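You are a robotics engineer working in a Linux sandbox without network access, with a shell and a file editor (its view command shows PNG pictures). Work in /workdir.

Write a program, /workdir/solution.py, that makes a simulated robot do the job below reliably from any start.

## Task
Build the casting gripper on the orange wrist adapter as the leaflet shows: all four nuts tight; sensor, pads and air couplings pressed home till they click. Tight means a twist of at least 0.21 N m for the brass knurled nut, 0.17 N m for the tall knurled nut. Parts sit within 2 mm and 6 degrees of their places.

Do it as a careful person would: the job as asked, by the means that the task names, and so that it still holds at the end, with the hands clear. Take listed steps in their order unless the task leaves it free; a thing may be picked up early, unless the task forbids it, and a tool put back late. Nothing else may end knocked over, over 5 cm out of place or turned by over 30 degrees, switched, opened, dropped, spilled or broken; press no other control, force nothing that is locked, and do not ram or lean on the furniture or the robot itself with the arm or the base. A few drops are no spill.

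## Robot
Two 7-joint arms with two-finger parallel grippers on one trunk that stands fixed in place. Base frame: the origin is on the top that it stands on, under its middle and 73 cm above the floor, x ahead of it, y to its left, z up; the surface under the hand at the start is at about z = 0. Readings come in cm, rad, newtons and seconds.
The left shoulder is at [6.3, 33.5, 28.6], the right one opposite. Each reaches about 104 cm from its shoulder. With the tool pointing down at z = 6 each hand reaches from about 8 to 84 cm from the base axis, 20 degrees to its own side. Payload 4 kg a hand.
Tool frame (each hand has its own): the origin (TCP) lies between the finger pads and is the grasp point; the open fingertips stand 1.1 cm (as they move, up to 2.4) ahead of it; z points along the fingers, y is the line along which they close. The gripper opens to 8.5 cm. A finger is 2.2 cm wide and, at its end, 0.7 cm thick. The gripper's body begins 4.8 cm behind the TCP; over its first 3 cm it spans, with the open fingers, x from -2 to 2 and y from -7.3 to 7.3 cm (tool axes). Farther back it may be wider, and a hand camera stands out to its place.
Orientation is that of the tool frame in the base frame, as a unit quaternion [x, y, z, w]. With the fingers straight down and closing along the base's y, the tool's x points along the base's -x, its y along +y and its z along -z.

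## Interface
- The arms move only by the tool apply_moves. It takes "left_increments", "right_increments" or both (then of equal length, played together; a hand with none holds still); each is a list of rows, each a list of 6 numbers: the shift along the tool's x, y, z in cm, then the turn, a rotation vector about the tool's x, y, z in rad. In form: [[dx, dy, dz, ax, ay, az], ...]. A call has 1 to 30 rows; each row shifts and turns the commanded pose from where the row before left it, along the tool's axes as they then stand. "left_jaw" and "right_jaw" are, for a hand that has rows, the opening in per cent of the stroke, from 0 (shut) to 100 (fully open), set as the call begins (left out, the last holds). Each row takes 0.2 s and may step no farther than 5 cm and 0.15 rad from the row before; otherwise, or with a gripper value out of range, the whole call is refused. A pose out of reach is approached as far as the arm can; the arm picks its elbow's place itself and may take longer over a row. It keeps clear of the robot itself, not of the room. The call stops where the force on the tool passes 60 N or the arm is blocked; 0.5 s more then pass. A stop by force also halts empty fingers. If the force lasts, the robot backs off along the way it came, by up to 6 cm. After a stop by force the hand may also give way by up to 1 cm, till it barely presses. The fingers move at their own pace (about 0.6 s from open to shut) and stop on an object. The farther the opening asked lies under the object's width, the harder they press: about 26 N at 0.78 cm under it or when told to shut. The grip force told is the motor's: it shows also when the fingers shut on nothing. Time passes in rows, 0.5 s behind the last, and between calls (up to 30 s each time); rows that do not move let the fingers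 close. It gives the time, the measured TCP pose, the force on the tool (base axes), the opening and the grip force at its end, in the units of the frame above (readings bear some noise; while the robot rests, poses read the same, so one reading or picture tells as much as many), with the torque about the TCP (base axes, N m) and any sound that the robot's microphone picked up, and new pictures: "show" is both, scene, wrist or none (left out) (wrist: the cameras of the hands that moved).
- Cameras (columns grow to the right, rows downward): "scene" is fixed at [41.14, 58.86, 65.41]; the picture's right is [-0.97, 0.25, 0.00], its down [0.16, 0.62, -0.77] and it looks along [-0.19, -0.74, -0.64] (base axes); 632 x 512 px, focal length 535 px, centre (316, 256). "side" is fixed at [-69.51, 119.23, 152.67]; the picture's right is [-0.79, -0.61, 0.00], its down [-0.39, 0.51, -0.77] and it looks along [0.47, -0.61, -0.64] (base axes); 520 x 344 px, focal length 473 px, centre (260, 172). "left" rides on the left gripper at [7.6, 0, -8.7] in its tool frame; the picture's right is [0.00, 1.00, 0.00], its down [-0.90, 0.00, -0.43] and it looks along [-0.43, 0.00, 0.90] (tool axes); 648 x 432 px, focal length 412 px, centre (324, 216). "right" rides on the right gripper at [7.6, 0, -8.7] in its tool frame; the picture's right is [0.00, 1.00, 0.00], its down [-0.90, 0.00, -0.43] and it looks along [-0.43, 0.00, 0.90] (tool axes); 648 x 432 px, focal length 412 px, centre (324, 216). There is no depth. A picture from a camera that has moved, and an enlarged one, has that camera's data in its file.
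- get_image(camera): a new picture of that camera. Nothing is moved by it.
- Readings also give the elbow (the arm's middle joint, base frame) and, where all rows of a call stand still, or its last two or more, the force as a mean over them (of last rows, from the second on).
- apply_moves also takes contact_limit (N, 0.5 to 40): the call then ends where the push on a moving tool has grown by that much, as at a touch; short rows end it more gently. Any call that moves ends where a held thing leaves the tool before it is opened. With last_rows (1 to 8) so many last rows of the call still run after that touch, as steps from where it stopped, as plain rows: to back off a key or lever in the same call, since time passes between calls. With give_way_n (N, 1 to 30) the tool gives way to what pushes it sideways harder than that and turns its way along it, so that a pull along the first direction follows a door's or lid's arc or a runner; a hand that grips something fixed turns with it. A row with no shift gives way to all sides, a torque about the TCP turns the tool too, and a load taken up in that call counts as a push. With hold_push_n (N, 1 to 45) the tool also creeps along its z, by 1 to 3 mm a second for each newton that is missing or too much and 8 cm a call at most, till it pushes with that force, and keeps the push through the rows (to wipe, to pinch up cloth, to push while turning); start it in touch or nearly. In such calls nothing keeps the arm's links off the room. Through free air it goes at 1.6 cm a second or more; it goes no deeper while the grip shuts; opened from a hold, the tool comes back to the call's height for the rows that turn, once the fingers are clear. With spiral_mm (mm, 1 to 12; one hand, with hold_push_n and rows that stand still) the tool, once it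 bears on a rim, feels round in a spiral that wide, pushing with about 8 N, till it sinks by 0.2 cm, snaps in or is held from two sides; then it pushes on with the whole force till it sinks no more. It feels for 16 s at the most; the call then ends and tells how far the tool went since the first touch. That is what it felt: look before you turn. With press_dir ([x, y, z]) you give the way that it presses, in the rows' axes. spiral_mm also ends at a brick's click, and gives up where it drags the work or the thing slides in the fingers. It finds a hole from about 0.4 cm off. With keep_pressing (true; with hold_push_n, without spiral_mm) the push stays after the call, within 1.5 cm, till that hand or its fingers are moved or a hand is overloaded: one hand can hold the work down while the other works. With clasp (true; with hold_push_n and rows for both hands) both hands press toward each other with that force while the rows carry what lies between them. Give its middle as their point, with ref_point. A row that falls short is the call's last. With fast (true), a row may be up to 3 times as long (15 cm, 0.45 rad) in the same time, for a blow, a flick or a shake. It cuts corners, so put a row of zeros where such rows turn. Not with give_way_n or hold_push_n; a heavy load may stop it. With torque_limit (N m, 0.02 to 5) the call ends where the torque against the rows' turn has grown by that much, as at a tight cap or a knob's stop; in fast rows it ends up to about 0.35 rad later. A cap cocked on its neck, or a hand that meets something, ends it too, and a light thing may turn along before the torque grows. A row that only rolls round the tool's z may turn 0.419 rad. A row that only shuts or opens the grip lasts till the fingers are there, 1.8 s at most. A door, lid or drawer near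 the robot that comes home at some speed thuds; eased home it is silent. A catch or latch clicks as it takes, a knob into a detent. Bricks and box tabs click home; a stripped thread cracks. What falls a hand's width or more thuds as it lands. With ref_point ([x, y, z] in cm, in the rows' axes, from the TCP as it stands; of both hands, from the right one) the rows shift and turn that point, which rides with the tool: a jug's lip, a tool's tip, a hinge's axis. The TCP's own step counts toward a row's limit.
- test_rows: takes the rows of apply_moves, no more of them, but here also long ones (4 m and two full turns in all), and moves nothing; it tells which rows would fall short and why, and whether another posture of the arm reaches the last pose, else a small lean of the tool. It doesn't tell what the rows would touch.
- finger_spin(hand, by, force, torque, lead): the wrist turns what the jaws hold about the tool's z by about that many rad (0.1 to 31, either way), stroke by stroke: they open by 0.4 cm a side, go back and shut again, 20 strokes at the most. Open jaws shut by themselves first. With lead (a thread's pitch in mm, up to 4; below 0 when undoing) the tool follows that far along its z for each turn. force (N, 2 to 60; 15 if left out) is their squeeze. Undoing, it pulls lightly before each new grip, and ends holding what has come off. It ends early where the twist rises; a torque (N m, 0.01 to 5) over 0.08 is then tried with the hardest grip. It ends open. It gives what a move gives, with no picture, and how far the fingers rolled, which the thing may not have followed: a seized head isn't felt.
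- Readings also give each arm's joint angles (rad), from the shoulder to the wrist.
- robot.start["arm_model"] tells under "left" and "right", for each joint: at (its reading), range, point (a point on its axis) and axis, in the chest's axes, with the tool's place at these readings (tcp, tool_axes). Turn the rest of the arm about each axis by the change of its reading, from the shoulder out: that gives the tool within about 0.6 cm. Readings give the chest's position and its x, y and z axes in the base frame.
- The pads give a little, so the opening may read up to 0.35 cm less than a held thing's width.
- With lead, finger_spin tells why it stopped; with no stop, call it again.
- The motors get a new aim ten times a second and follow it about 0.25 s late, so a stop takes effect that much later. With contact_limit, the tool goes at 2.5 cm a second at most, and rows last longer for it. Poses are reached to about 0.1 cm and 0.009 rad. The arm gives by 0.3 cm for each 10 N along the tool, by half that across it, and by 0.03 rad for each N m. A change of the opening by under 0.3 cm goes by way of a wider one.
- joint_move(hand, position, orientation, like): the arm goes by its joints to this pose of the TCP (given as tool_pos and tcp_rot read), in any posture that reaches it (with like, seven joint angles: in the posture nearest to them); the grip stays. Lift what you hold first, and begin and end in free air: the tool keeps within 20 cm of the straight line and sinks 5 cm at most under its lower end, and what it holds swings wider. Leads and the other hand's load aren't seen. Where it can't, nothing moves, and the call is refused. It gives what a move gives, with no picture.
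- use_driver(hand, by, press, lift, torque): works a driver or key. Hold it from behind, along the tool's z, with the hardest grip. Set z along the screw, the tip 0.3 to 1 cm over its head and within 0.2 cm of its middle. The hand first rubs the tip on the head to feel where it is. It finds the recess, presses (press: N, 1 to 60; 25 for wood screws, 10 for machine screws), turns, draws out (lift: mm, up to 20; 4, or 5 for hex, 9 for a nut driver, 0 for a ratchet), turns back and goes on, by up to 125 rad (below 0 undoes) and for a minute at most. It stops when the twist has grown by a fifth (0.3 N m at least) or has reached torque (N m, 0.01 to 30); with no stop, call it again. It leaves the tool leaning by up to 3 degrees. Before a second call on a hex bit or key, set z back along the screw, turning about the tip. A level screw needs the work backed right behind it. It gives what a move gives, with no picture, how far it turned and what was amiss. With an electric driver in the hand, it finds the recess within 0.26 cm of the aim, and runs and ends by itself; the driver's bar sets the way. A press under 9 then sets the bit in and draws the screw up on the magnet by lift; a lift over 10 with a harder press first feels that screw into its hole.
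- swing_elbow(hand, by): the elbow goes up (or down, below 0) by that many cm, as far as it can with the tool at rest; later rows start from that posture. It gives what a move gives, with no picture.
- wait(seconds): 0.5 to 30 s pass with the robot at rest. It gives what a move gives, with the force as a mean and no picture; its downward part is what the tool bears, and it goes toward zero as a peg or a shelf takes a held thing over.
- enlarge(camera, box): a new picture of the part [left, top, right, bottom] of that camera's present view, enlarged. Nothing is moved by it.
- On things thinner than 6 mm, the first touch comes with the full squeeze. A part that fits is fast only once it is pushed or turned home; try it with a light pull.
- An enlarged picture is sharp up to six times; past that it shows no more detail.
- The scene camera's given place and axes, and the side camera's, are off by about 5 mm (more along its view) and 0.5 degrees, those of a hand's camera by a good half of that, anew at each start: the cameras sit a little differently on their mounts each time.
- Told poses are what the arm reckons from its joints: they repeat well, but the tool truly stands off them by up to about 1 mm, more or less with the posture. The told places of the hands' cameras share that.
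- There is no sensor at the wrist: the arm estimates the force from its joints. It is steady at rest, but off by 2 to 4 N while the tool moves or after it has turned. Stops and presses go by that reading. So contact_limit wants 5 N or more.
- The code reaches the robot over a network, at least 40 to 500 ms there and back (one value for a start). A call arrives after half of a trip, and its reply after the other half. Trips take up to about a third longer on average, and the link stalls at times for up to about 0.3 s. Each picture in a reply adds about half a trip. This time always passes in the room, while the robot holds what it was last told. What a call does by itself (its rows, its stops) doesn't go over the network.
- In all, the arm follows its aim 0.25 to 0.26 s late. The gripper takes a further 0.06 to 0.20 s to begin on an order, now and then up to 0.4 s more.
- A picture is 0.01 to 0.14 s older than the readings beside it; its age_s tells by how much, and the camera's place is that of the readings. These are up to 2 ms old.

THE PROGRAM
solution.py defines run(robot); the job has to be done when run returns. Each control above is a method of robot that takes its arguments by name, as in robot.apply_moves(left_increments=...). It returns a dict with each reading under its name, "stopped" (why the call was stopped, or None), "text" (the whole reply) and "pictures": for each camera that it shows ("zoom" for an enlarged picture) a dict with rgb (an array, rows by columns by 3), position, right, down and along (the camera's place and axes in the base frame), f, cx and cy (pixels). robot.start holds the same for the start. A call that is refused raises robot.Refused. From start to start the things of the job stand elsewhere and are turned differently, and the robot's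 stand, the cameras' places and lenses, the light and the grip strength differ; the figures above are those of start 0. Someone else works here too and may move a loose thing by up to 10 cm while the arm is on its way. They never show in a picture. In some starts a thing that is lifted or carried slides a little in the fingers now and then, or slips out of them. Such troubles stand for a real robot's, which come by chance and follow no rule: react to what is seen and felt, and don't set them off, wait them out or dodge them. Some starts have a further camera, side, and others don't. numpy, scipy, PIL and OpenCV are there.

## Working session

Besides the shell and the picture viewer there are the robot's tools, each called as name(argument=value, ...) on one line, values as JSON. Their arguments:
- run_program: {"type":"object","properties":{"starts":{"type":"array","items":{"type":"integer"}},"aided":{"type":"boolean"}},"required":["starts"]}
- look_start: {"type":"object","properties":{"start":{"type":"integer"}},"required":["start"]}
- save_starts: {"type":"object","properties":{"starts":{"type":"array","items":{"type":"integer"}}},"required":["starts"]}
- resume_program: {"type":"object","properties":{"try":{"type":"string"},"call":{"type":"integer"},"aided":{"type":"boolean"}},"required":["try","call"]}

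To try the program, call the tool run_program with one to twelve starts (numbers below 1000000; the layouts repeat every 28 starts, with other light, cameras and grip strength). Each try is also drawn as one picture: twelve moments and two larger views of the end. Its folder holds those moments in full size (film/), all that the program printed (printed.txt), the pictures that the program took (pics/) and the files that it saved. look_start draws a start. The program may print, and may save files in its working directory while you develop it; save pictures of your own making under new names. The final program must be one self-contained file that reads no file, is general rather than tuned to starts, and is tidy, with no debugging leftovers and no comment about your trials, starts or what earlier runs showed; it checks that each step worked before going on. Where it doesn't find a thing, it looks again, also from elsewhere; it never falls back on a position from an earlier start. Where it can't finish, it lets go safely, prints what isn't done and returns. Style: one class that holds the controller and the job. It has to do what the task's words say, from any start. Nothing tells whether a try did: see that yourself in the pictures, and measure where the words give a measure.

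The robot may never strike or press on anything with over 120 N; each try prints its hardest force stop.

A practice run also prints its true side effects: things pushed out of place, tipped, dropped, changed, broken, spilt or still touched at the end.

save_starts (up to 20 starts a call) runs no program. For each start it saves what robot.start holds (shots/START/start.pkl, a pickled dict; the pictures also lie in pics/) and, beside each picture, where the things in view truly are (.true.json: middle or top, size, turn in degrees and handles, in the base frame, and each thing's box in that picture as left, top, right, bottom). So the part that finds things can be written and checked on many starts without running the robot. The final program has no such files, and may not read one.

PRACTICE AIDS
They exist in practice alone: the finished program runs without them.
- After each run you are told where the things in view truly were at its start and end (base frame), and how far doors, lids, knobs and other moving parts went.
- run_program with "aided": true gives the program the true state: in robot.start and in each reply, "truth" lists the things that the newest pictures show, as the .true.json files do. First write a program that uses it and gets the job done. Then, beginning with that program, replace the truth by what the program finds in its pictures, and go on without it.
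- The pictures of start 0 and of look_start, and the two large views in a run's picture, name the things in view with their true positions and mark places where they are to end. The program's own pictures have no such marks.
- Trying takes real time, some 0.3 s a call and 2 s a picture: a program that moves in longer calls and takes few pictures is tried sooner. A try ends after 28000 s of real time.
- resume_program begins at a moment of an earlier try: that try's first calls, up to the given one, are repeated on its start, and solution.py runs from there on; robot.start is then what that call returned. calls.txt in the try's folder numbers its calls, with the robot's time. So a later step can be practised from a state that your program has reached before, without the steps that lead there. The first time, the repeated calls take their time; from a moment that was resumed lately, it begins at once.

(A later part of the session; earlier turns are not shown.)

```bash
cd /workdir/dev; cat p7_survey.py p8_plan.py
```

```text
    # ------------------------------------------------------------ learning where things are

    def locate_adapter(self):
        between = np.mean([self.tool(hand)[1, 3] for hand in HANDS])
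        seen = orange_place([make_view(picture) for picture in self.robot.start["pictures"].values()])
        for place in [seen] * (seen is not None) + [np.array([33, between + y, 0]) for y in (0, 20, -20, 40)]:
            place = np.array([np.clip(place[0], 28, 36), place[1], 0])
            view = self.go_and_look(HANDS, [(viewpoint(place, a, 1.5, 46), 0) for a in np.arange(8) * np.pi / 4])
            frame = view and find_adapter(view)
            if frame is not None:
                self.adapter = thing(ADAPTER, pose(frame[:3, 3] * [1, 1, 0], axes_from(EZ, frame[:3, 0])))
                self.fitted.append(self.adapter)
                corner = pose(self.adapter.frame[:3, 3])
                self.room += [thing(WALLS, corner), thing(NEIGHBOUR, corner)]
                self.furniture = [thing(LEAFLET_ZONE, corner @ pose((11, 0, 0), LEAFLET_LEAN))]
                return view
        raise RuntimeError("the adapter is nowhere to be seen")

    def adapter_views(self, hand):
        """Close views of the adapter, with the camera on three sides of the hand."""
        target = carry(self.adapter.frame, (-1, 0, BAR))
        inward = np.arctan2(*(self.arms[hand].shoulder - target)[1::-1])
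        sides = sorted((-1.5, 0, 1.5), key=lambda side: side * np.sign(-self.joints(hand)[6]))
        views = [self.go_and_look([hand], [(viewpoint(target, inward + side + a, elevation, distance),
                                            10 * abs(a) + 6 * abs(elevation - 1.2) + distance / 2)
                                           for a in (0, -0.4, 0.4) for elevation in (1.0, 1.2, 1.5, 1.9, 2.2)
                                           for distance in (20, 25, 32, 42)]) for side in sides]
        return list(filter(None, views))

    def overhead_view(self, hands, x, y, distance):
        """A view straight down on a place given in the adapter's frame."""
        target = carry(self.adapter.frame, (x, y, 0))
        return self.go_and_look(hands, [(viewpoint(target, a + b, elevation, distance), 12 * abs(b) + 12 * abs(elevation - 1.5))
                                        for a in (-np.pi / 2, np.pi / 2) for b in (0, -0.4, 0.4) for elevation in (1.2, 1.5, 1.8)])

    def overhead_views(self, hand, x):
        """Views down on the hand's share of the table."""
        stations = [y for y in STATIONS if (self.adapter.frame[1, 3] * 1.3 + y > 0) == (hand == "left")]
        return list(filter(None, (self.overhead_view([hand], x, y, 45) for y in stations[::1 if hand == "left" else -1])))

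    def survey(self):
        """Finds the adapter, learns the cameras' errors from it, and finds the boards, the leaflet and the parts."""
        for hand in HANDS:
            self.set_posture(hand)
        views = [self.locate_adapter()]
        for hand in (views[0].hand, OTHER[views[0].hand]):
            views += self.adapter_views(hand) + self.overhead_views(hand, -7)
        self.adapter.frame = calibrate(ADAPTER, self.adapter.frame, views, self.errors,
                                       (0.8, 0.7, 0.6, 0.5, 0.4, 0.3, 0.3, 0.2, 0.2, 0.15, 0.1, 0.1, 0.07, 0.07))
        self.furniture = find_furniture(views, self.adapter)
        self.take_stock(views)

    def missing(self):
        """The kinds of which fewer parts are known than the steps need."""
        known = [t.kind for t in self.fitted + self.loose + list(filter(None, self.held.values()))]
        needed = [step.kind for step in self.steps]
        return [kind for kind in KINDS if known.count(kind) < needed.count(kind)]

    def close_view(self, place, size, earlier, slope=1.05):
        """A view of a place, past the things around it and from another side than the earlier views."""
        probes = place + np.array([[0, 0, -0.8], *(0.3 * size * heading(a) - 0.5 * EZ for a in np.arange(6) * np.pi / 3)])
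        options = list(itertools.product(np.arange(12) * np.pi / 6, slope + np.array([-0.25, 0, 0.25, 0.5]), (0, 6, 14)))
        tools = np.array([viewpoint(place, azimuth, elevation, 13 + 1.5 * size + far) for azimuth, elevation, far in options])
        eyes = (tools @ CAMERA)[:, :3, 3]
        costs = np.array([6 * abs(elevation - slope) + far / 2 for _, elevation, far in options])
        for item in self.scenery():
            blocked = hidden(item.shape, local(item.frame, np.tile(probes, (len(eyes), 1))), local(item.frame, eyes.repeat(len(probes), 0)))
            costs += 30 * blocked.reshape(len(eyes), -1).mean(axis=1)
        for view in earlier:
            costs += 30 * np.maximum(0.7 - angle(eyes - place, view.camera[:3, 3] - place), 0)
        return self.go_and_look(HANDS, list(zip(tools, costs)), place, size)

    def side_views(self, place, size, count):
        views = []
        for _ in range(count):
            views += filter(None, [self.close_view(place, size, views)])
        return views

    def examine(self, spot, kinds, far, least_views=1):
        """Looks closely at a spot, from further sides while in doubt, and notes the part that lies there."""
        size, things, on_top = 15 if kinds == ["body"] else 6, self.scenery(), spot[2] > 4
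        close, parts = [], []
        while len(close) < 3:
            view = self.close_view(spot, size, close)
            if not view:
                break
            close = close + [view]
            parts = ranked([*guesses(view, spot, kinds, things, 2.5 + size / 10, on_top), *parts], close, showing(far, spot, things, 3), things)
            score = parts[0].score if parts else 0
            spot = middle_of(parts[0]) if score > SURE else spot
            plain = score > 2 * SURE and is_level(parts[0])
            if len(close) >= least_views and (plain or score < 1 or (score > SURE and len(close) > 1)):
                break
        if parts and parts[0].score > SURE and not any(alike(parts[0], known) for known in self.loose + self.fitted):
            self.loose.append(parts[0])

    def take_stock(self, views, least_views=1, on_top=False):
        """Examines what the views show beside the known things, till no part is missing."""
        for view in views:
            view.doubt = 0.35
        if "body" in self.missing():
            spot = blue_spot(views, self.scenery(), self.adapter, on_top)
            if spot is not None:
                self.examine(spot, ["body"], views, least_views)
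        kinds = sorted(set(self.missing() if on_top else [step.kind for step in self.steps if not step.part]) - {"body"})
        visited = []
        for least in (0.3, 0.22, 0.14):
            spots = busy_spots(views, self.scenery(), self.adapter, on_top) if set(kinds) & set(self.missing()) else []
            spots = [spot for strength, spot in spots if strength > least][:4 if on_top else 20]
            while spots and set(kinds) & set(self.missing()):
                spot = spots.pop(np.argmin(cdist(spots, visited[-1:] or spots[:1])))
                explained = gap_to_things(np.array([[[*spot, 0]]]), self.loose + self.room[1:] + self.furniture[-1:])[0] < 0.8
                if not explained and all(np.linalg.norm(spot - seen) > 1.5 for seen in visited):
                    visited.append(spot)
                    self.examine(spot, kinds, views, least_views)

    def search(self, kind):
        """Looks for a missing part where it was last seen, on the gripper if that is near, then all over the table."""
        if kind in self.last_seen and kind in self.missing():
            place = self.last_seen[kind]
            self.take_stock(self.side_views(place * [1, 1, 0], 18, 2))
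            if kind in self.missing() and gap_to_things(np.array([[[*place[:2], BAR, 0]]]), [self.adapter])[0] < FAR:
                self.take_stock(self.side_views(carry(self.adapter.frame, BAR * EZ), 14, 3), 2, on_top=True)
        for x in (-14, 2):
            if kind in self.missing():
                self.take_stock([view for hand in HANDS for view in self.overhead_views(hand, x)], 2)
        if kind not in self.missing():
            self.last_seen.pop(kind, None)

    def confirm(self, part, view):
        """Brings a loose part's pose up to date from a new view; a part that has left its place is noted as missing."""
        things = self.scenery(without=part)
        seen = judged(part, [view], [], things)
        if seen.score < SURE / 2 or np.linalg.norm(middle_of(seen) - middle_of(part)) > 0.8:
            self.lose(part)
            raise RuntimeError(f"the {part.kind} is no longer where it was")
        for earlier in part.views:
            earlier.doubt = 0.2
        vars(part).update(vars(ranked(variants(part, things), part.views[-2:] + [view], [], things)[0]))

    def lose(self, part):
        self.loose = [t for t in self.loose if t is not part]
        self.last_seen[part.kind] = middle_of(part)

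    # ------------------------------------------------------------ planning how to take a part

    def seat(self, step):
        """The pose in which a step's part is to end."""
        if step.host is None:
            return self.adapter.frame @ step.seat
        host = self.steps[step.host]
        return (host.part.frame if host.part else self.seat(host)) @ step.seat

    def step_for(self, part):
        """The last step that uses a part of this kind."""
        return [step for step in self.steps if step.kind == part.kind][-1]

    def things_at(self, step, part):
        """What will stand around a part when its step comes."""
        before = [s for s in self.steps[:step.number] if not s.part]
        gone = {s.kind for s in before} - {step.kind}
        return (self.room + self.furniture + self.fitted + [t for t in self.loose if t is not part and t.kind not in gone]
                + [thing(SHAPES[s.kind], self.seat(s), s.kind) for s in before])

    def takes(self, hand, part, grips, things):
        """The ways in which a hand can take a part with one of the grips, the cheapest first."""
        if not grips:
            return
        tools = part.frame @ np.array([grip.tool for grip in grips])
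        widths, openings, costs = np.array([(grip.width, grip.opening, grip.cost) for grip in grips]).T
        gaps, joints = self.room_at(hand, tools, widths, things)
        costs += strain(joints) / 3 + self.effort(hand, joints) / 2
        for share in (0, 0.15, 0.4, 1):
            live = np.flatnonzero(gaps > TOUCHING)
            if len(live):
                stops = [tool + share * (standoff(tool) - tool) for tool in tools[live]]
                gaps[live] = np.minimum(gaps[live], self.room_at(hand, stops, openings[live], things + [part])[0] - share ** 2)
        costs += 20 * np.maximum(0.6 - gaps, 0)
        for index in sorted(np.flatnonzero(gaps > TOUCHING), key=lambda i: costs[i])[:30]:
            if way_out(part, grips[index], things):
                yield Record(hand=hand, part=part, grip=grips[index], cost=costs[index], gap=gaps[index], place=None)

    def seat_choices(self, hand, step, tools_on_part, things):
        """For each pose of the tool on a part, the cost of fitting it so (inf where it can't be), and its pose in the seat."""
        kind, frames = KINDS[step.kind], self.seat(step) @ symmetries(step.kind)
        tools = (frames @ np.array(tools_on_part)[:, None]).reshape(-1, 4, 4)
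        hovers = pose((kind.rim + HOVER) * EZ) @ tools
        (gaps, joints), (above, _) = (self.room_at(hand, t, kind.width + 0.8, things) for t in (tools, hovers))
        costs = strain(joints) + 8 * np.maximum(1.2 - gaps, 0) + self.effort(hand, joints) / 2
        rims, eyes = np.tile(frames[0, :3, 3] + (kind.rim + 0.05) * EZ, (len(tools), 1)), (hovers @ CAMERA)[:, :3, 3]
        costs += 8 * np.any([hidden(t.shape, local(t.frame, rims), local(t.frame, eyes)) for t in things], axis=0)
        costs = np.where((gaps > 0.02) & (above > 1), costs, np.inf).reshape(len(tools_on_part), -1)
        return costs.min(axis=1), frames[costs.argmin(axis=1)]

    def seating_grips(self, step, part):
        """For each hand, the grips with which it can bring a part into its seat, with the cost of that added."""
        grips, found = fitting_grips(step.kind), {}
        plains = {id(grip.plain): grip.plain for grip in grips}
        for hand in HANDS:
            costs = dict(zip(plains, self.seat_choices(hand, step, list(plains.values()), self.things_at(step, part))[0]))
            found[hand] = [Record(**{**vars(grip), "cost": grip.cost + costs[id(grip.plain)]})
                           for grip in grips if costs[id(grip.plain)] < np.inf]
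        return found

    def fitting_plan(self, part, step, grips=None):
        """The best way to take a part so that it can go straight into its seat, or None."""
        if part.kind == "ring" and part.frame[2, 2] < 0:
            part.frame = part.frame @ pose(2 * part.shape.middle, turn(np.pi * EX))
        if tilt_of(part) > 0.55:
            return None
        grips = grips or self.seating_grips(step, part)
        plans = [next(self.takes(hand, part, grips[hand], self.things_at(step, part)), None) for hand in HANDS]
        return min(filter(None, plans), key=lambda plan: plan.cost, default=None)

    def free_places(self, hand, part, grip, things):
        """Poses on the table in which the hand can leave a part that it holds so, the handiest first."""
        spots = carry(self.adapter.frame, list(itertools.product(np.arange(-26, 16, 3), np.arange(-46, 46, 3), [0])))
        standing = [t for t in things if t.shape is not TABLE]
        probes = np.column_stack([spots + EZ, np.zeros(len(spots))])[:, None]
        room = np.minimum(gap_to_things(probes, standing), gap_to_balls(probes, MAST) - 8)
        reach = np.linalg.norm((spots - self.arms[hand].shoulder)[:, :2], axis=1)
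        costs = (np.linalg.norm(spots - middle_of(part), axis=1) + np.linalg.norm(spots - self.adapter.frame[:3, 3], axis=1)) / 15
        costs += 2 * (FAR - room) + np.maximum(np.abs(reach - 42) - 12, 0) / 2
        order = [i for i in np.argsort(costs) if room[i] > 4 and spots[i, 0] > 8]
        rest = shifted(grip.rest, -carry(grip.rest, part.shape.middle) * [1, 1, 0])
        for some in (order[k:k + 25] for k in range(0, len(order), 25)):
            frames = np.array([pose(spots[i], turn(a * EZ)) @ rest for i in some for a in np.arange(12) * np.pi / 6])
            gaps, joints = self.room_at(hand, frames @ grip.tool, grip.opening, standing)
            above = self.room_at(hand, [standoff(tool) for tool in frames @ grip.tool], grip.opening, things)[0]
            around = gap_to_things(placed(frames, part_balls(part.shape)), standing)
            worth = costs[some].repeat(12) + strain(joints) + self.effort(hand, joints) / 2
            yield from (frames[i] for i in np.argsort(worth) if gaps[i] > 1.2 and above[i] > 1.2 and around[i] > 2.5)

    def moving_plan(self, part, things, counts=(2500, 12000), may_lie=True):
        """The best way to set a part down where it can be taken for fitting, or at least be set upright from; or None."""
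        step = self.step_for(part)
        seating = self.seating_grips(step, part)

        def leads_on(place, upright):
            there, part.frame = part.frame, place
            onward = self.fitting_plan(part, step, seating) if upright else self.moving_plan(part, things, (1500,), False)
            part.frame = there
            return onward and onward.gap > TOUCHING + 0.05

        for count, upright in itertools.product(counts * any(seating.values()), (True, False)[:1 + may_lie]):
            grips = moving_grips(part, upright, count, self.random)
            plans = [plan for hand in HANDS for plan in itertools.islice(self.takes(hand, part, grips, things), 3)]
            for plan in sorted(plans, key=lambda plan: plan.cost):
                places = itertools.islice(self.free_places(plan.hand, part, plan.grip, things), 0, 60 if may_lie else 1, 7)
                plan.place = next((place for place in places if not may_lie or leads_on(place, upright)), None)
                if plan.place is not None:
                    return plan
        return None

    def unblocking_plan(self, part):
        """A way to take one of a part's loose neighbours away from it, or None."""
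        keep_off = thing(make_shape(rod(14, -1, 0.1, "others"), spacing=4), pose(middle_of(part) * [1, 1, 0]))
        neighbours = [other for other in nearby(part, self.loose, 5.9) if other is not part]
        for other in sorted(neighbours, key=lambda t: gap_to_things(np.array([[[*middle_of(part), 0]]]), [t])[0]):
            plan = self.moving_plan(other, self.things(without=other) + [keep_off], (2500,))
            if plan:
                return plan
        return None

    def plan_for(self, step):
        """What to do next toward a step: fit one of its parts, set one upright or in reach, or clear the way to one."""
        parts = [part for part in self.loose if part.kind == step.kind]
        for planner in (lambda part: self.fitting_plan(part, step), lambda part: self.moving_plan(part, self.things(without=part)),
                        self.unblocking_plan):
            plans = list(filter(None, map(planner, parts)))
            if plans:
                return min(plans, key=lambda plan: plan.cost + 20 * (plan.part.score < 1.5 * SURE))
        raise RuntimeError(f"no hand can take the {step.kind}")

    def early_plan(self, part):
        """A way to move a part now, if the growing gripper would hem it in; else None."""
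        step = self.step_for(part)
        if step.number < 2 or not nearby(part, [self.adapter], 5.9):
            return None
        later = self.fitting_plan(part, step)
        if later and later.gap > 0.25:
            return None
        plan = self.moving_plan(part, self.things(without=part))
        return plan if plan or later or self.moving_plan(part, self.things_at(step, part)) else self.unblocking_plan(part)
```

```bash
cd /workdir/dev; cat p9_job.py
```

```text
    # ------------------------------------------------------------ taking a part and putting it down

    def settle(self, hand, goal, near, true, opening=None):
        """Brings the tool within near cm and true rad of a goal, aiming past it by what the arm falls short."""
        aim = goal
        for _ in range(4):
            if self.move(hand, aim, opening, step=0.5, contact_limit=15):
                raise RuntimeError(f"the {hand} hand met something over the gripper")
            distance, twist = apart(self.tool(hand), goal)
            if distance < near and twist < true:
                break
            aim = goal @ inverse(self.tool(hand)) @ aim

    def take(self, plan):
        """Looks at a part from close by, grips it and lifts it out from among the other things."""
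        hand, part, grip, things = plan.hand, plan.part, plan.grip, self.things(without=plan.part)
        self.travel(hand, standoff(part.frame @ grip.tool), grip.opening)
        self.confirm(part, self.look(hand, middle_of(part), part.shape.radius + 3))
        if not any(self.takes(hand, part, [grip], things)):
            raise RuntimeError(f"the {part.kind} needs another grip")
        goal = part.frame @ grip.tool
        self.move(hand, standoff(goal))
        self.move(hand, goal, contact_limit=9)
        if apart(self.tool(hand), goal)[0] > 0.45:
            raise RuntimeError(f"the {hand} hand met something on its way to the {part.kind}")
        self.play(hand, [self.aim(hand)], 0)
        if not -0.45 < self.width(hand) - grip.width < 0.3:
            self.play(hand, [self.aim(hand)], grip.opening)
            self.lose(part)
            raise RuntimeError(f"the {hand} hand did not get hold of the {part.kind}")
        miss = inverse(goal) @ self.tool(hand)
        part.in_hand = inverse(grip.tool @ pose(miss[:3, 3] * [1, 0, 1], turn(turn_vector(miss[:3, :3]) * EY)))
        part.grip, self.held[hand] = grip, part
        self.loose = [t for t in self.loose if t is not part]
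        if self.play(hand, through([self.aim(hand)] + way_out(part, grip, things), step=1.0), contact_limit=20):
            raise RuntimeError(f"the {part.kind} caught on something")

    def measure_hold(self, hand, view):
        """Learns from a view how the part sits in the fingers; tells whether it has slid."""
        part = self.held[hand]
        before = view.tool @ part.in_hand
        frame, shown = held_pose(part.shape, before, view)
        if shown < 0.33:
            raise RuntimeError(f"the {part.kind} does not sit in the fingers as it should")
        part.in_hand = inverse(view.tool) @ frame
        distance, twist = apart(before, frame)
        return distance > 0.6 or twist > 0.12

    def height(self, hand, place):
        """How high the held part is over a place."""
        return (self.tool(hand) @ self.held[hand].in_hand)[2, 3] - place[2, 3]

    def lower(self, hand, by, step, force):
        """Lowers the hand in short steps, till it pushes with a force at the most."""
        return self.move(hand, shifted(self.aim(hand), -by * EZ), step=step, contact_limit=force)

    def release(self, hand, opening):
        self.held[hand] = None
        self.play(hand, [self.aim(hand)], opening)

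    def withdraw(self, hand):
        self.move(hand, standoff(self.aim(hand)), step=2.5)

    def put_down(self, hand, place, measure=True):
        """Leaves the held part on the table, in about this pose."""
        part = self.held[hand]
        self.travel(hand, shifted(place, STANDOFF * EZ) @ inverse(part.in_hand))
        if measure:
            self.measure_hold(hand, self.look(hand))
        goal = place @ inverse(part.in_hand)
        self.move(hand, raised(shifted(goal, 0.8 * EZ), goal[2, 3] + 0.4 - lowest(hands_at([goal], part.grip.width))[0]),
                  step=0.5, contact_limit=12)
        for _ in range(2):
            if self.height(hand, place) > 0.25:
                self.lower(hand, self.height(hand, place) + 0.35, 0.12, 5)
        part.frame, part.views = place, []
        part.frame = list(variants(part, []))[-1].frame if 0.02 < tilt_of(part) < 0.4 else place
        self.release(hand, part.grip.width + 1.4)
        self.loose.append(part)
        self.withdraw(hand)

    def put_aside(self, hand):
        """Leaves the held part in a free place, standing as well as the grip allows."""
        part, grip = self.held[hand], self.held[hand].grip
        rest = getattr(grip, "rest", pose())
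        grip = Record(tool=inverse(part.in_hand), opening=grip.width + 1.4, rest=rest)
        place = next(self.free_places(hand, part, grip, self.things()), None)
        if place is None:
            raise RuntimeError(f"there is no place for the {part.kind}")
        self.put_down(hand, place, measure=False)

    def shift_part(self, plan):
        self.take(plan)
        self.put_down(plan.hand, plan.place)

    # ------------------------------------------------------------ fitting a part

    def seen_motion(self, view, step, screens):
        """The motion from where the step's seat is thought to be to where a view shows it."""
        motion = best_motion(self.fitted, [view], (0.3, 0.2, 0.15, 0.1, 0.07), (0.15, 0.15, 0.05, 0.002, 0.002, 0.005), screens)
        if step.host is None:
            return motion
        host = self.steps[step.host].part
        others = [thing(t.shape, motion @ t.frame) for t in self.fitted if t is not host]
        return best_motion([thing(host.shape, motion @ host.frame)], [view], (0.12, 0.08, 0.06),
                           (0.05, 0.05, 0.02, 0.002, 0.002, 0.01), screens + others) @ motion

    def feel_for_seat(self, hand):
        """Bears lightly on the held part and leads it round in a spiral; tells whether it sank."""
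        middle = shifted(self.aim(hand), -0.35 * EZ)
        level = self.tool(hand)[2, 3]
        for k in range(25):
            self.move(hand, shifted(middle, 0.017 * k * heading(k * np.pi / 3)), step=0.12)
            if self.tool(hand)[2, 3] < level - 0.22:
                self.move(hand, pose([*self.tool(hand)[:2, 3], middle[2, 3]], middle[:3, :3]))
                return True
        self.move(hand, shifted(middle, 0.35 * EZ))
        return False

    def enter(self, hand, kind, seat):
        """Lowers the held part into its seat, as far as it goes without force; tells whether it got there."""
        goal = shifted(seat, (kind.rim + 0.4) * EZ) @ inverse(self.held[hand].in_hand)
        self.settle(hand, goal, 0.07, 0.004 if self.held[hand].kind == "body" else 0.012)
        for attempt, force in enumerate((6, 12, 12, 12, 16)):
            if attempt > 1 and not self.feel_for_seat(hand):
                return False
            self.lower(hand, self.height(hand, seat) - kind.entered + 0.35, 0.2, force)
            if self.height(hand, seat) < kind.entered + 0.3:
                return True
        return False

    def insert(self, hand, step):
        """Brings the held part over its seat, aims by a view of both and enters it; returns the seat as seen."""
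        part, kind = self.held[hand], KINDS[step.kind]
        for _ in range(5):
            (cost,), (seat,) = self.seat_choices(hand, step, [shifted(inverse(part.in_hand), 0.3 * EZ)], self.things())
            if cost == np.inf:
                break
            self.travel(hand, shifted(seat, (kind.rim + HOVER) * EZ) @ inverse(part.in_hand))
            view = self.look(hand)
            if self.measure_hold(hand, view):
                continue
            seat = self.seen_motion(view, step, [thing(part.shape, view.tool @ part.in_hand)]) @ seat
            if self.enter(hand, kind, seat):
                return seat
            self.move(hand, raised(self.aim(hand), view.tool[2, 3]), step=0.5)
        raise RuntimeError(f"the {step.kind} does not go into its seat")

    def press_home(self, hand, step, seat):
        """Presses a part in with the shut fingertips, till it clicks."""
        kind = KINDS[step.kind]
        top = carry(seat, SHAPES[step.kind].high[2] * EZ)
        over = pose(top + (fingertip(0) + kind.entered + 0.7) * EZ, axes_from(-EZ, self.aim(hand)[:3, 0]))
        for force in (28, 38):
            if "snap" not in self.sounds:
                self.move(hand, raised(self.aim(hand), over[2, 3]), step=1.5)
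                self.settle(hand, over, 0.1, 0.02, opening=0)
                self.lower(hand, 3, 0.2, force)
        return "snap" in self.sounds

    def roll_room(self, hand, axis, opening):
        """The rolls about its axis that the tool can take from this pose, in steps, in the way that tightens."""
        arm, ends = self.arms[hand], []
        for sign in (-1, 1):
            tools = np.array([axis @ pose(axes=turn(sign * ROLL_STEP * k * EZ)) for k in range(1, 27)])
            joints = follow(arm, self.joints(hand), tools)[0][1:]
            free = (joint_room(arm, joints) > 0.12) & (self.clearance(hand, tools, joints, opening, self.things()) > 0.05)
            other = self.arm_balls(OTHER[hand], self.joints(OTHER[hand]))[0]
            free &= gap_to_balls(self.arm_balls(hand, joints), other) > 2 * SELF_GAP
            ends.append(sign * np.argmin(np.append(free, False)))
        return max(ends[0], ends[1] - 26), ends[1]

    def nut_grip(self, hand, step, seat):
        """The pose of the tool on the knurl of a nut, upright and turned as it is now."""
        kind = KINDS[step.kind]
        return pose(seat[:3, 3] + (kind.tip + 0.15 + fingertip(kind.width)) * EZ, axes_from(-EZ, self.aim(hand)[:3, 0]))

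    def run_down(self, hand, step, seat):
        """Turns a nut that stands on its stud most of the way down, in long strokes with a light grip."""
        kind, axis = KINDS[step.kind], self.nut_grip(hand, step, seat)
        loose, light = kind.width + 0.7, kind.width - 0.55
        self.move(hand, axis, step=1.0)
        first, last = self.roll_room(hand, axis, loose)
        rolled = [axis @ pose(axes=turn(ROLL_STEP * k * EZ)) for k in range(first, last + 1)]
        at, left, stops = -first, FREE_RUN, 0
        while left > 0 and stops < 3 and len(rolled) > 6:
            stroke = rolled[at:][:int(left / ROLL_STEP) + 2]
            stops += bool(self.play(hand, stroke[:1] * 2 + [shifted(tool, -0.1 * EZ) for tool in stroke], light, torque_limit=0.65))
            end = min(range(at, at + len(stroke)), key=lambda k: (apart(rolled[k], self.tool(hand))[1]))
            left -= ROLL_STEP * (end - at)
            at = 0 if left > 0 else min(end, len(rolled) // 2)
            self.play(hand, [self.aim(hand)] * 2 + rolled[at:end + 1][::-1], loose)

    def tighten(self, hand, step, seat):
        """Turns a nut till its twist has risen well past what counts as tight; tells whether it has."""
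        kind = KINDS[step.kind]
        for _ in range(4):
            self.move(hand, self.nut_grip(hand, step, seat), kind.width + 0.7, step=1.0)
            stopped = self.call("finger_spin", hand=hand, by=16, force=15, torque=1.45 * kind.twist, lead=10 * THREAD_PITCH)["stopped"]
            self.aims[hand], self.openings[hand] = self.told(hand), self.width(hand)
            if "twist" in str(stopped):
                return True
        return False

    def seen_in_seat(self, hand, step, seat):
        """The pose of a step's part as a view shows it, that of its seat, and whether the two agree."""
        shape, kind, views = SHAPES[step.kind], KINDS[step.kind], []
        seat = min(self.seat(step) @ symmetries(step.kind), key=lambda frame: apart(frame, seat)[1])
        for view in self.seat_views(hand, thing(shape, seat)):
            view.camera = inverse(self.seen_motion(view, step, [thing(shape, seat)])) @ view.camera
            views.append(view)
            frames = [fit(shape, shifted(seat, up * EZ), views, (0.2, 0.15, 0.1, 0.08, 0.06), (0.08, 0.08, 0.1, 0.01, 0.01, 0.02), self.fitted)
                      for up in (0, 0.3, 0.6, kind.rim)]
            scores = [agreement(shape, frame, views, 0.07, self.fitted) for frame in frames]
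            best = np.argmax(np.dot(scores, (1, -0.3)))
            distance, twist = apart(frames[best], seat)
            shown = np.divide(*scores[best]) > 0.28
            if shown and distance < 0.22 and twist < 0.08:
                return seat, True
        return frames[best] if shown else None, False

    def seat_views(self, hand, part):
        """Views of a part on the gripper: from where the hand is, then from low down on further sides."""
        views = [self.look(hand)]
        yield views[0]
        for _ in range(2):
            view = self.close_view(middle_of(part), part.shape.radius + 3, views, slope=0.5)
            if view:
                views.append(view)
                yield view

    def fit_part(self, hand, step):
        """Seats the held part, makes it fast and checks by eye that it is in its place."""
        part, kind, self.sounds = self.held[hand], KINDS[step.kind], ""
        seat = part.frame = self.insert(hand, step)
        try:
            if kind.clicks:
                self.lower(hand, 1.6, 0.2, 22)
            seat = pose([*(self.tool(hand) @ part.in_hand)[:2, 3], seat[2, 3]], seat[:3, :3])
            self.release(hand, kind.width + 0.8)
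            if kind.twist:
                self.run_down(hand, step, seat)
            fast = self.tighten(hand, step, seat) if kind.twist else self.press_home(hand, step, seat) if kind.clicks else True
            self.withdraw(hand)
            part.frame, seated = self.seen_in_seat(hand, step, seat)
        except RuntimeError:
            self.lose(part)
            raise
        if fast and seated:
            step.part = part
            self.fitted.append(part)
            return
        if part.frame is None:
            part.frame = seat
            self.lose(part)
        else:
            part.views = []
            self.loose.append(part)
        raise RuntimeError(f"the {step.kind} is not fast in its place")

    # ------------------------------------------------------------ the job

    def recover(self):
        """Backs both hands out of whatever they are near, and sets down what they hold."""
        for hand in HANDS:
            if gap_to_things(hands_at([self.tool(hand)], self.width(hand)), self.surroundings())[0] < 0.5:
                self.move(hand, shifted(self.aim(hand), STANDOFF * EZ) if self.held[hand] else standoff(self.aim(hand)), step=1.5)
            if self.held[hand]:
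                self.put_aside(hand)

    def persist(self, piece_of_work, *arguments):
        """Repeats a piece of work till it tells that it is done, recovering from what goes wrong."""
        troubles = []
        for _ in range(ROUNDS):
            try:
                if troubles:
                    self.recover()
                if piece_of_work(*arguments):
                    return
            except RuntimeError as trouble:
                troubles.append(str(trouble))
                print(f"Setback: {trouble}.")
                if troubles.count(str(trouble)) > 2 and "slipped" not in str(trouble):
                    break
        raise RuntimeError("the setbacks do not end")

    def clear_adapter(self):
        """Moves one of the parts that the growing gripper would hem in; tells whether none is left."""
        plan = next(filter(None, map(self.early_plan, self.loose)), None)
        if plan:
            self.shift_part(plan)
        return not plan

    def advance(self, step):
        """Does the next thing toward a step; tells whether the step is done."""
        for kind in list(self.last_seen):
            self.search(kind)
        if not any(part.kind == step.kind for part in self.loose):
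            self.search(step.kind)
        if not any(part.kind == step.kind for part in self.loose):
            raise RuntimeError(f"the {step.kind} is nowhere to be seen")
        plan = self.plan_for(step)
        if plan.place is not None:
            self.shift_part(plan)
            return False
        self.take(plan)
        self.fit_part(plan.hand, step)
        return True

    def stand_clear(self):
        """Leaves both hands empty and well away from the gripper."""
        self.recover()
        for hand in HANDS * bool(self.adapter):
            self.make_way(hand, np.array([[*middle_of(self.adapter), 15]]))
        return True

    def build(self):
        try:
            self.survey()
            self.persist(self.clear_adapter)
            for step in self.steps:
                self.persist(self.advance, step)
        except RuntimeError as trouble:
            print(f"Giving up: {trouble}.")
        try:
            self.persist(self.stand_clear)
        except RuntimeError:
            print("The hands could not be taken clear.")
        undone = [step.kind for step in self.steps if not step.part]
        print("Not fitted: " + ", ".join(undone) + "." if undone else "The gripper is built.")


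def run(robot):
    CastingGripperJob(robot).build()
```

```bash
cd /workdir/dev; cat w1.py mk.sh t_hold.py t_cal.py t_id.py t_body.py rl.py lg.sh
```

```text
# ================================================================ development wrapper
RESUME = None
ONLY = None


def run(robot):
    import pickle, traceback, os, time, sys, io
    np.set_printoptions(precision=2, suppress=True, linewidth=200)
    G = globals(); here = os.getcwd(); os.makedirs('v', exist_ok=True)
    named = {id(G[k]): k for k in ('ADAPTER', 'TABLE', 'WALLS', 'NEIGHBOUR', 'CLUTTER', 'LEAFLET', 'LEAFLET_ZONE', 'BOARD')}
    named.update({id(s): 'S:' + k for k, s in SHAPES.items()})
    out = open('log.txt', 'w'); N = Record(calls=0, views=0, depth=0, truth={}, cpu=time.process_time())
    class P(pickle.Pickler):
        def persistent_id(s, o):
            if id(o) in named: return named[id(o)]
            if o is robot: return 'robot'
            if isinstance(o, Record) and hasattr(o, 'layers') and hasattr(o, 'file'): return ('view', o.file, o.camera.tolist(), o.doubt)
    def load_view(f):
        v = Record(**U(open(f + '.pkl', 'rb')).load()); v.rgb = cv2.imread(f + '.png')[..., ::-1].copy()
        v.layers = [edge_layer(v.rgb, s) for s in (1, 2, 4)]; v.tones = v.layers[0].tones; return v
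    class U(pickle.Unpickler):
        def persistent_load(s, k):
            if k == 'robot': return robot
            if isinstance(k, tuple): v = load_view(k[1]); v.camera = np.array(k[2]); v.doubt = k[3]; return v
            return SHAPES[k[2:]] if k.startswith('S:') else G[k]
    def log(*a): print('%4d %6.1f' % (N.calls, J.readings['t']), '  ' * N.depth, *a, file=out, flush=True)
    def short(x):
        if isinstance(x, np.ndarray) and x.shape == (4, 4): return '%s/%s' % (x[:3, 3], np.degrees([angle(x[:3, 2], EZ), np.arctan2(x[1, 0], x[0, 0])]).round(1))
        if isinstance(x, np.ndarray) and x.size > 9: return '[..]'
        if isinstance(x, Record):
            if hasattr(x, 'layers'): return 'v%s' % os.path.basename(x.file)
            if hasattr(x, 'grip') and hasattr(x, 'gap'): return 'plan(%s %s c%.0f g%.2f tool %s open %.1f place %s)' % (x.hand, short(x.part), x.cost, x.gap, short(x.part.frame @ x.grip.tool), x.grip.opening, short(x.place))
            if hasattr(x, 'number'): return 'step%d:%s' % (x.number, x.kind)
            if hasattr(x, 'shape'): return '%s@%s T%.0f s%.1f' % (x.kind, middle_of(x), np.degrees(tilt_of(x)), getattr(x, 'score', 0))
            return '.'
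        if isinstance(x, (list, tuple)): return '[' + ','.join(map(short, x)) + ']' if len(x) < 4 else '[%d]' % len(x)
        if isinstance(x, (float, np.floating)): return '%.2f' % x
        return getattr(x, '__name__', None) or str(x)[:150]
    NAMES = {'ring': 'centring ring', 'body': 'gripper body', 'brass nut': 'brass knurled nut', 'sensor': 'part sensor', 'finger': 'gripper finger', 'tall nut': 'tall knurled nut', 'pad': 'nylon finger pad', 'blue coupling': 'blue air coupling', 'red coupling': 'red air coupling'}
    def versus(kind, frame):
        m = carry(frame, SHAPES[kind].middle); ts = [t for t in J.readings.get('truth') or [] if t['name'] == NAMES[kind]]
        if not ts: return 'no truth'
        t = min(ts, key=lambda t: np.linalg.norm(t['centre'] - m))
        return 'est-true %s tilt %.1f true %s yaw %.1f true %s' % (m - t['centre'], np.degrees(angle(frame[:3, 2], EZ)), t['tilt'], np.degrees(np.arctan2(frame[1, 0], frame[0, 0])), t['yaw'])
    class Dev(CastingGripperJob):
        def call(s, control, **k):
            r = CastingGripperJob.call(s, control, **k); N.calls += 1
            if r.get('heard'): log('HEARD', r['heard'])
            if control == 'finger_spin': log('spin', r['stopped'], r.get('fingers rolled'), r.get('strokes'), s.joints(k['hand']), s.tool(k['hand'])[:3, 3], 'w', s.width(k['hand']))
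            return r
        def play(s, hand, path, opening=None, **k):
            try: r = 'EXC'; r = CastingGripperJob.play(s, hand, path, opening, **k); return r
            finally:
                T, A = s.tool(hand), s.aim(hand)
                log('play', hand[0], len(path), short(opening), {a: short(b) for a, b in k.items()} or '', 'at', T[:3, 3], 'err', T[:3, 3] - A[:3, 3], (1000 * turn_vector(T[:3, :3] @ A[:3, :3].T)).round().astype(int),
                    'F', np.round(s.readings[hand + '_ft_force']).astype(int), 'Tz', s.readings[hand + '_torque'][2], 'w', s.width(hand), 'q', s.joints(hand).round(1), (r or '').replace('the commanded pose', 'cp')[:110])
        def look(s, hand, target=None, span=None):
            v = CastingGripperJob.look(s, hand, target, span); N.views += 1; v.file = '%s/v/%03d' % (here, N.views)
            cv2.imwrite(v.file + '.png', v.rgb[..., ::-1]); d = {k: x for k, x in vars(v).items() if k not in ('rgb', 'layers', 'tones')}
            d.update(truth=s.readings.get('truth'), things=[thing(t.shape, t.frame, t.kind) for t in s.furniture + s.fitted + s.loose], held=s.held[hand] and thing(s.held[hand].shape, v.tool @ s.held[hand].in_hand, s.held[hand].kind))
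            P(open(v.file + '.pkl', 'wb')).dump(d); log('look', hand[0], 'v%03d' % N.views, 'cam-tcp', v.tool[:3, 3] - s.tool(hand)[:3, 3]); return v
        def confirm(s, part, view):
            before = part.frame; CastingGripperJob.confirm(s, part, view); log('moved', short(apart(before, part.frame)), short(part), versus(part.kind, part.frame))
        def measure_hold(s, hand, view):
            p = s.held[hand]; b = p.in_hand; r = CastingGripperJob.measure_hold(s, hand, view)
            log('in hand change', carry(p.in_hand, p.shape.middle) - carry(b, p.shape.middle), np.degrees(turn_vector(p.in_hand[:3, :3] @ b[:3, :3].T)), 'agree', np.round(agreement(p.shape, view.tool @ p.in_hand, [view]), 1), versus(p.kind, view.tool @ p.in_hand)); return r
        def seen_motion(s, view, step, screens):
            m = CastingGripperJob.seen_motion(s, view, step, screens); f = s.seat(step); log('seat motion', (m @ f)[:3, 3] - f[:3, 3], (1000 * turn_vector(m[:3, :3])).round()); return m
        def seen_in_seat(s, hand, step, seat):
            r = CastingGripperJob.seen_in_seat(s, hand, step, seat); log('seen-seat', r[1], *([versus(step.kind, r[0])] if r[0] is not None else [])); return r
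        def lower(s, hand, by, step, force):
            return CastingGripperJob.lower(s, hand, by, step, force)
        def height(s, hand, place):
            h = CastingGripperJob.height(s, hand, place); log('off', (s.tool(hand) @ s.held[hand].in_hand)[:3, 3] - place[:3, 3]) if N.last != N.calls else 0; N.last = N.calls; return h
        def examine(s, spot, kinds, far, least_views=1):
            n = len(s.loose); CastingGripperJob.examine(s, spot, kinds, far, least_views)
            log('examined', spot, *([short(s.loose[-1]), versus(s.loose[-1].kind, s.loose[-1].frame)] if len(s.loose) > n else ['nothing']))
        def survey(s):
            if not s.adapter: CastingGripperJob.survey(s); log('adapter', short(s.adapter.frame), 'missing', s.missing())
        def persist(s, work, *a):
            if (a and a[0].part) or (work.__name__ == 'clear_adapter' and s.steps[0].part): return
            if a and ONLY is not None and a[0].number > ONLY: raise KeyboardInterrupt
            CastingGripperJob.persist(s, work, *a)
    N.last = -1
    def checkpoint(name):
        J.readings.pop('pictures', None); P(open('%s/ck%04d.pkl' % (here, N.calls), 'wb')).dump(vars(J))
    def traced(name):
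        f = getattr(Dev, name)
        def g(s, *a, **k):
            if name in ('advance', 'clear_adapter', 'recover'): checkpoint(name)
            log('>', name, *map(short, a)); N.depth += 1; c = time.process_time()
            try: r = f(s, *a, **k)
            except RuntimeError as e: N.depth -= 1; log('!', name, e); raise
            N.depth -= 1
            if r is not None and name not in ('advance',): log('<', name, short(r), 'cpu %.0f' % (time.process_time() - c))
            return r
        g.__name__ = name; setattr(Dev, name, g)
    for name in TRACED: traced(name)
    if robot.start['t'] > 0:
        J = Dev.__new__(Dev); vars(J).update(U(open(RESUME, 'rb')).load()); J.readings.update(robot.start); N.calls = int(RESUME[-8:-4])
    else:
        J = Dev(robot)
    try:
        J.build()
    except (Exception, KeyboardInterrupt):
        log(traceback.format_exc()); print(traceback.format_exc()[-300:])
    print('t %.0f calls %d cpu %.0f' % (J.readings['t'], N.calls, time.process_time() - N.cpu))


TRACED = ('advance', 'clear_adapter', 'recover', 'take', 'put_down', 'put_aside', 'insert', 'enter', 'feel_for_seat', 'press_home', 'run_down', 'tighten', 'roll_room',
          'search', 'take_stock', 'plan_for', 'make_way', 'set_posture', 'stand_clear')
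#!/bin/sh
# usage: mk.sh [final | dev [checkpoint [last step]]]
cd /workdir/dev; P="p0_head p1_shapes p2_parts p3_vision p4_space p5_find p5b_identify p5c_grasp p6_motion p7_survey p8_plan p9_job"
if [ "$1" = final ]; then ./build.sh $P; else ./build.sh $P w1
[ -n "$2" ] && sed -i "s|^RESUME = None|RESUME = '/workdir/runs/$2.pkl'|" ../solution.py
[ -n "$3" ] && sed -i "s|^ONLY = None|ONLY = $3|" ../solution.py; fi; wc -l ../solution.py
# held_pose and the seat check on saved views, against the truth
from rl import *
import glob,re
np.set_printoptions(precision=2,suppress=True,linewidth=200)
NAMES = {'ring': 'centring ring', 'body': 'gripper body', 'brass nut': 'brass knurled nut', 'sensor': 'part sensor', 'finger': 'gripper finger', 'tall nut': 'tall knurled nut', 'pad': 'nylon finger pad', 'blue coupling': 'blue air coupling', 'red coupling': 'red air coupling'}
def true(v,kind,m):
    ts=[t for t in v.truth or [] if t['name']==NAMES[kind]]
    return min(ts,key=lambda t:np.linalg.norm(t['centre']-m)) if ts else None
if __name__=='__main__':
  for run in sys.argv[1:]:
    for f in sorted(glob.glob('/workdir/runs/%s/v/*.pkl'%run)):
        d=U(open(f,'rb')).load()
        if not d['held']: continue
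        v=lv(f[:-4]); h=v.held; fr,shown=held_pose(h.shape,h.frame,v); m=carry(fr,h.shape.middle); t=true(v,h.kind,m)
        if t: print(f[14:-4],h.kind,'before',(middle_of(h)-t['centre'])@v.tool[:3,:3],'after',(m-t['centre'])@v.tool[:3,:3],'tilt %.1f %.1f true %.1f shown %.2f'%(np.degrees(tilt_of(h)),np.degrees(angle(fr[:3,2],EZ)),t['tilt'],shown))
from t_hold import *
for run in sys.argv[1:]:
    L=open('/workdir/runs/%s/log.txt'%run).read()
    looks=re.findall(r'look (\w) v(\d+) cam-tcp \[(.*?)\]',L)
    cks=sorted(glob.glob('/workdir/runs/%s/ck*.pkl'%run)); J=ck(run,int(cks[0][-8:-4]))
    for h in HANDS:
        A=[];b=[];bs=[np.zeros(3)]
        raw=ck(run,int(cks[-1][-8:-4])).errors[h].biases[1:]
        for (hh,n,d),r in zip([l for l in looks if l[0]==h[0]],raw):
            t=U(open('/workdir/runs/%s/v/%s.pkl'%(run,n),'rb')).load()['tool']
            A.append(np.hstack([np.eye(3),t[:3,:3]])); b.append(r)
        A=np.vstack(A);b=np.hstack(b); x=np.linalg.solve(A.T@A+.3*np.eye(6),A.T@b); e=J.errors[h]
        print(run,h,len(b)//3,'world',x[:3],'tool',x[3:],'res',(b-A@x).reshape(-1,3).std(0),'| mount',e.mount[:3,3],(1000*turn_vector(e.mount[:3,:3])).round(),'off',e.offset)
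import os; os.environ['OMP_NUM_THREADS']=os.environ['OPENBLAS_NUM_THREADS']='1'
import sys; sys.path.insert(0,'/workdir/dev')
from devlib import *
from data import *
from multiprocessing import Pool
cv2.setNumThreads(1)
g=load('p0_head','p1_shapes','p2_parts','p3_vision','p4_space','p5_find','p5b_identify'); globals().update(g)
FU=pickle.load(open('/workdir/dev/furn.pkl','rb'))
def one(L):
    D=layout(g,L); A=thing(ADAPTER,D.adapter); things=[A,thing(BOARD,FU[L][0]),thing(BOARD,FU[L][1]),thing(LEAFLET,FU[L][2])]
    for v in D.survey: v.doubt=.35
    t=[t for t in D.parts if t['kind']=='body'][0]
    things.append(thing(SHAPES['body'],pose([*t['centre'][:2],0],turn(np.radians(t['yaw']-90)*EZ))))
    S=busy_spots(D.survey,things,A); R=[]
    for i,v in enumerate(D.close):
        t=v.tag; k=NAMES.get(t['name'])
        if k in(None,'body'): continue
        st,spot=min(S,key=lambda s:np.linalg.norm((s[1]-t['centre'])[:2])); t0=time.time()
        spot=spot if np.linalg.norm((spot-t['centre'])[:2])<2.8 else np.array(t['centre'])+[1,0,0]
        second=bool(R) and R[-1]['truth']==t
        close=D.close[i-second:i+1]
        P=ranked(list(guesses(v,spot,[k for k in SHAPES if k!='body'],things,3))+(P if second else []),close,showing(D.survey,spot,things,3),things)
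        def info(p): return dict(kind=p.kind,tilt=np.degrees(angle(p.frame[:3,2],EZ)),err=carry(p.frame,p.shape.middle)-t['centre'],score=p.score,colour=p.colour,frame=p.frame)
        R.append(dict(second=second,L=L,i=i,kind=k,truth=t,strength=st,dt=time.time()-t0,P=[info(p) for p in P]))
    return R
def good(r,p): 
    dt=abs(p['tilt']-r['truth']['tilt'])
    return p['kind']==r['kind'] and np.linalg.norm(p['err'])<.5 and (dt<10 or r['kind']=='ring' and dt>170)
def show(p): return '%s T%.0f e%s sc%.1f c%.2f'%(p['kind'],p['tilt'],p['err'].round(1),p['score'],p['colour'])
if __name__=='__main__':
    Ls=[int(a) for a in sys.argv[1:]] or range(28)
    R=sum(Pool(2).map(one,Ls,1),[]); pickle.dump(R,open('/tmp/id.pkl','wb'))
    for r in R:
        if not r['P'] or not good(r,r['P'][0]):
            gd=[p for p in r['P'] if good(r,p)]
            print(r['L'],r['i'],'2nd'*r['second'],r['kind'],r['truth']['tilt'],'->',r['P'] and show(r['P'][0]),'| right:',gd and show(gd[0]))
    print(len(R),'time',np.mean([r['dt'] for r in R]))
    for k in SHAPES:
        G=[r for r in R if r['kind']==k and r['P'] and good(r,r['P'][0])]
        if G: print(k,len(G),*[f+' '+str(np.percentile([r['P'][0][f] for r in G],[0,10,50]).round(2)) for f in('score','colour')],'spot',np.percentile([r['strength'] for r in G],[0,10]).round(2),'margin',np.percentile([r['P'][0]['score']-max([p['score'] for p in r['P'] if not good(r,p)]+[-9]) for r in G],[0,10]).round(1))
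import os; os.environ['OMP_NUM_THREADS']=os.environ['OPENBLAS_NUM_THREADS']='1'
import sys; sys.path.insert(0,'/workdir/dev')
from devlib import *
from data import *
from multiprocessing import Pool
cv2.setNumThreads(1)
g=load('p0_head','p1_shapes','p2_parts','p3_vision','p4_space','p5_find','p5b_identify'); globals().update(g)
FU=pickle.load(open('/workdir/dev/furn.pkl','rb'))
def one(L):
    D=layout(g,L); A=thing(ADAPTER,D.adapter); things=[A,thing(BOARD,FU[L][0]),thing(BOARD,FU[L][1]),thing(LEAFLET,FU[L][2])]
    for v in D.survey: v.doubt=.35
    t=[t for t in D.parts if t['kind']=='body'][0]
    spot=blue_spot(D.survey,things,A); S=[]
    v=[v for v in D.close if v.tag['name']=='gripper body'][0]; t0=time.time()
    P=ranked(list(guesses(v,spot,['body'],things,4)),[v],showing(D.survey,spot,things,3),things)
    return L,[round(float(s[0]),2) for s in S[:3]],(spot-t['centre']).round(1),t['tilt'],'%.1fs'%(time.time()-t0),[('T%.0f'%np.degrees(tilt_of(p)),(middle_of(p)-t['centre']).round(1),round((np.degrees(np.arctan2(*p.frame[1::-1,1]))-t['yaw']+90)%180-90,1),round(p.score,1),round(p.colour,2)) for p in P[:2]]
if __name__=='__main__':
    for r in Pool(2).map(one,range(28),1): print(*[str(x).replace('np.float64','').replace('array','') for x in r])
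# loads saved views and checkpoints of dev runs
import os; os.environ['OMP_NUM_THREADS']=os.environ['OPENBLAS_NUM_THREADS']='1'
import sys; sys.path.insert(0,'/workdir/dev')
from devlib import *
g=load(*'p0_head p1_shapes p2_parts p3_vision p4_space p5_find p5b_identify p5c_grasp p6_motion p7_survey p8_plan p9_job'.split()); globals().update(g)
class U(pickle.Unpickler):
    def persistent_load(s,k):
        if k=='robot': return None
        if isinstance(k,tuple): v=lv(k[1]); v.camera=np.array(k[2]); v.doubt=k[3]; return v
        return SHAPES[k[2:]] if k.startswith('S:') else g[k]
def lv(f,n=None):
    if n is not None: f='/workdir/runs/%s/v/%03d'%(f,n)
    v=Record(**U(open(f+'.pkl','rb')).load()); v.rgb=cv2.imread(f+'.png')[...,::-1].copy()
    v.layers=[edge_layer(v.rgb,s) for s in (1,2,4)]; v.tones=v.layers[0].tones; return v
def ck(run,n):
    J=CastingGripperJob.__new__(CastingGripperJob); vars(J).update(U(open('/workdir/runs/%s/ck%04d.pkl'%(run,n),'rb')).load()); return J
def show(views,name,cols=2,scale=1,over=True):
    ims=[]
    for v in views:
        items=[(t.shape,t.frame) for t in v.things+[v.held]*bool(v.held)] if over else []
        im=overlay(g,v,items,scale); cv2.putText(im,os.path.basename(v.file),(5,18),0,.6,(255,255,0),2); ims.append(cv2.resize(im,(648*scale,432*scale)))
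    while len(ims)%cols: ims.append(ims[0]*0)
    cv2.imwrite('/workdir/pics/'+name+'.png',np.vstack([np.hstack(ims[i:i+cols]) for i in range(0,len(ims),cols)])[...,::-1])
if __name__=='__main__':
    a=sys.argv; show([lv(a[1],int(n)) for n in a[3:]],a[2],cols=min(2,len(a)-3) if len(a)<9 else 3,over=not a[2].startswith('raw'))
#!/bin/sh
# lg.sh run from to [full]: compact log between call numbers
awk -v a=$2 -v b=$3 '$1>=a && $1<=b' /workdir/runs/$1/log.txt | sed -E 's/  +/ /g; s/\[ /[/g; s/ \]/]/g; s/stopped in row ([0-9]+) \([a-z]+ hand\):/STOP\1/; s/the force on the tool changed.*/contact/; s/ None / /; s/cam-tcp.*//; s/cpu 0$//; s/.contact_limit.: /cl/; s/.torque_limit.: /tl/' | if [ -z "$4" ]; then grep -v -E "> (plan_for|take|insert|enter|roll_room|make_way) |< (enter|insert|roll_room)|seat motion" | sed -E 's/ err \[[^]]*\] \[[^]]*\]//; s/ q \[[^]]*\]//; s/ Tz [-0-9.]*//' | grep -v -E "^ ?[0-9]+ [0-9.]+ play [lr] [0-9]+ ([0-9.]+ )?at .* w [0-9.]+ *$"; else cat; fi | cut -c1-210
```

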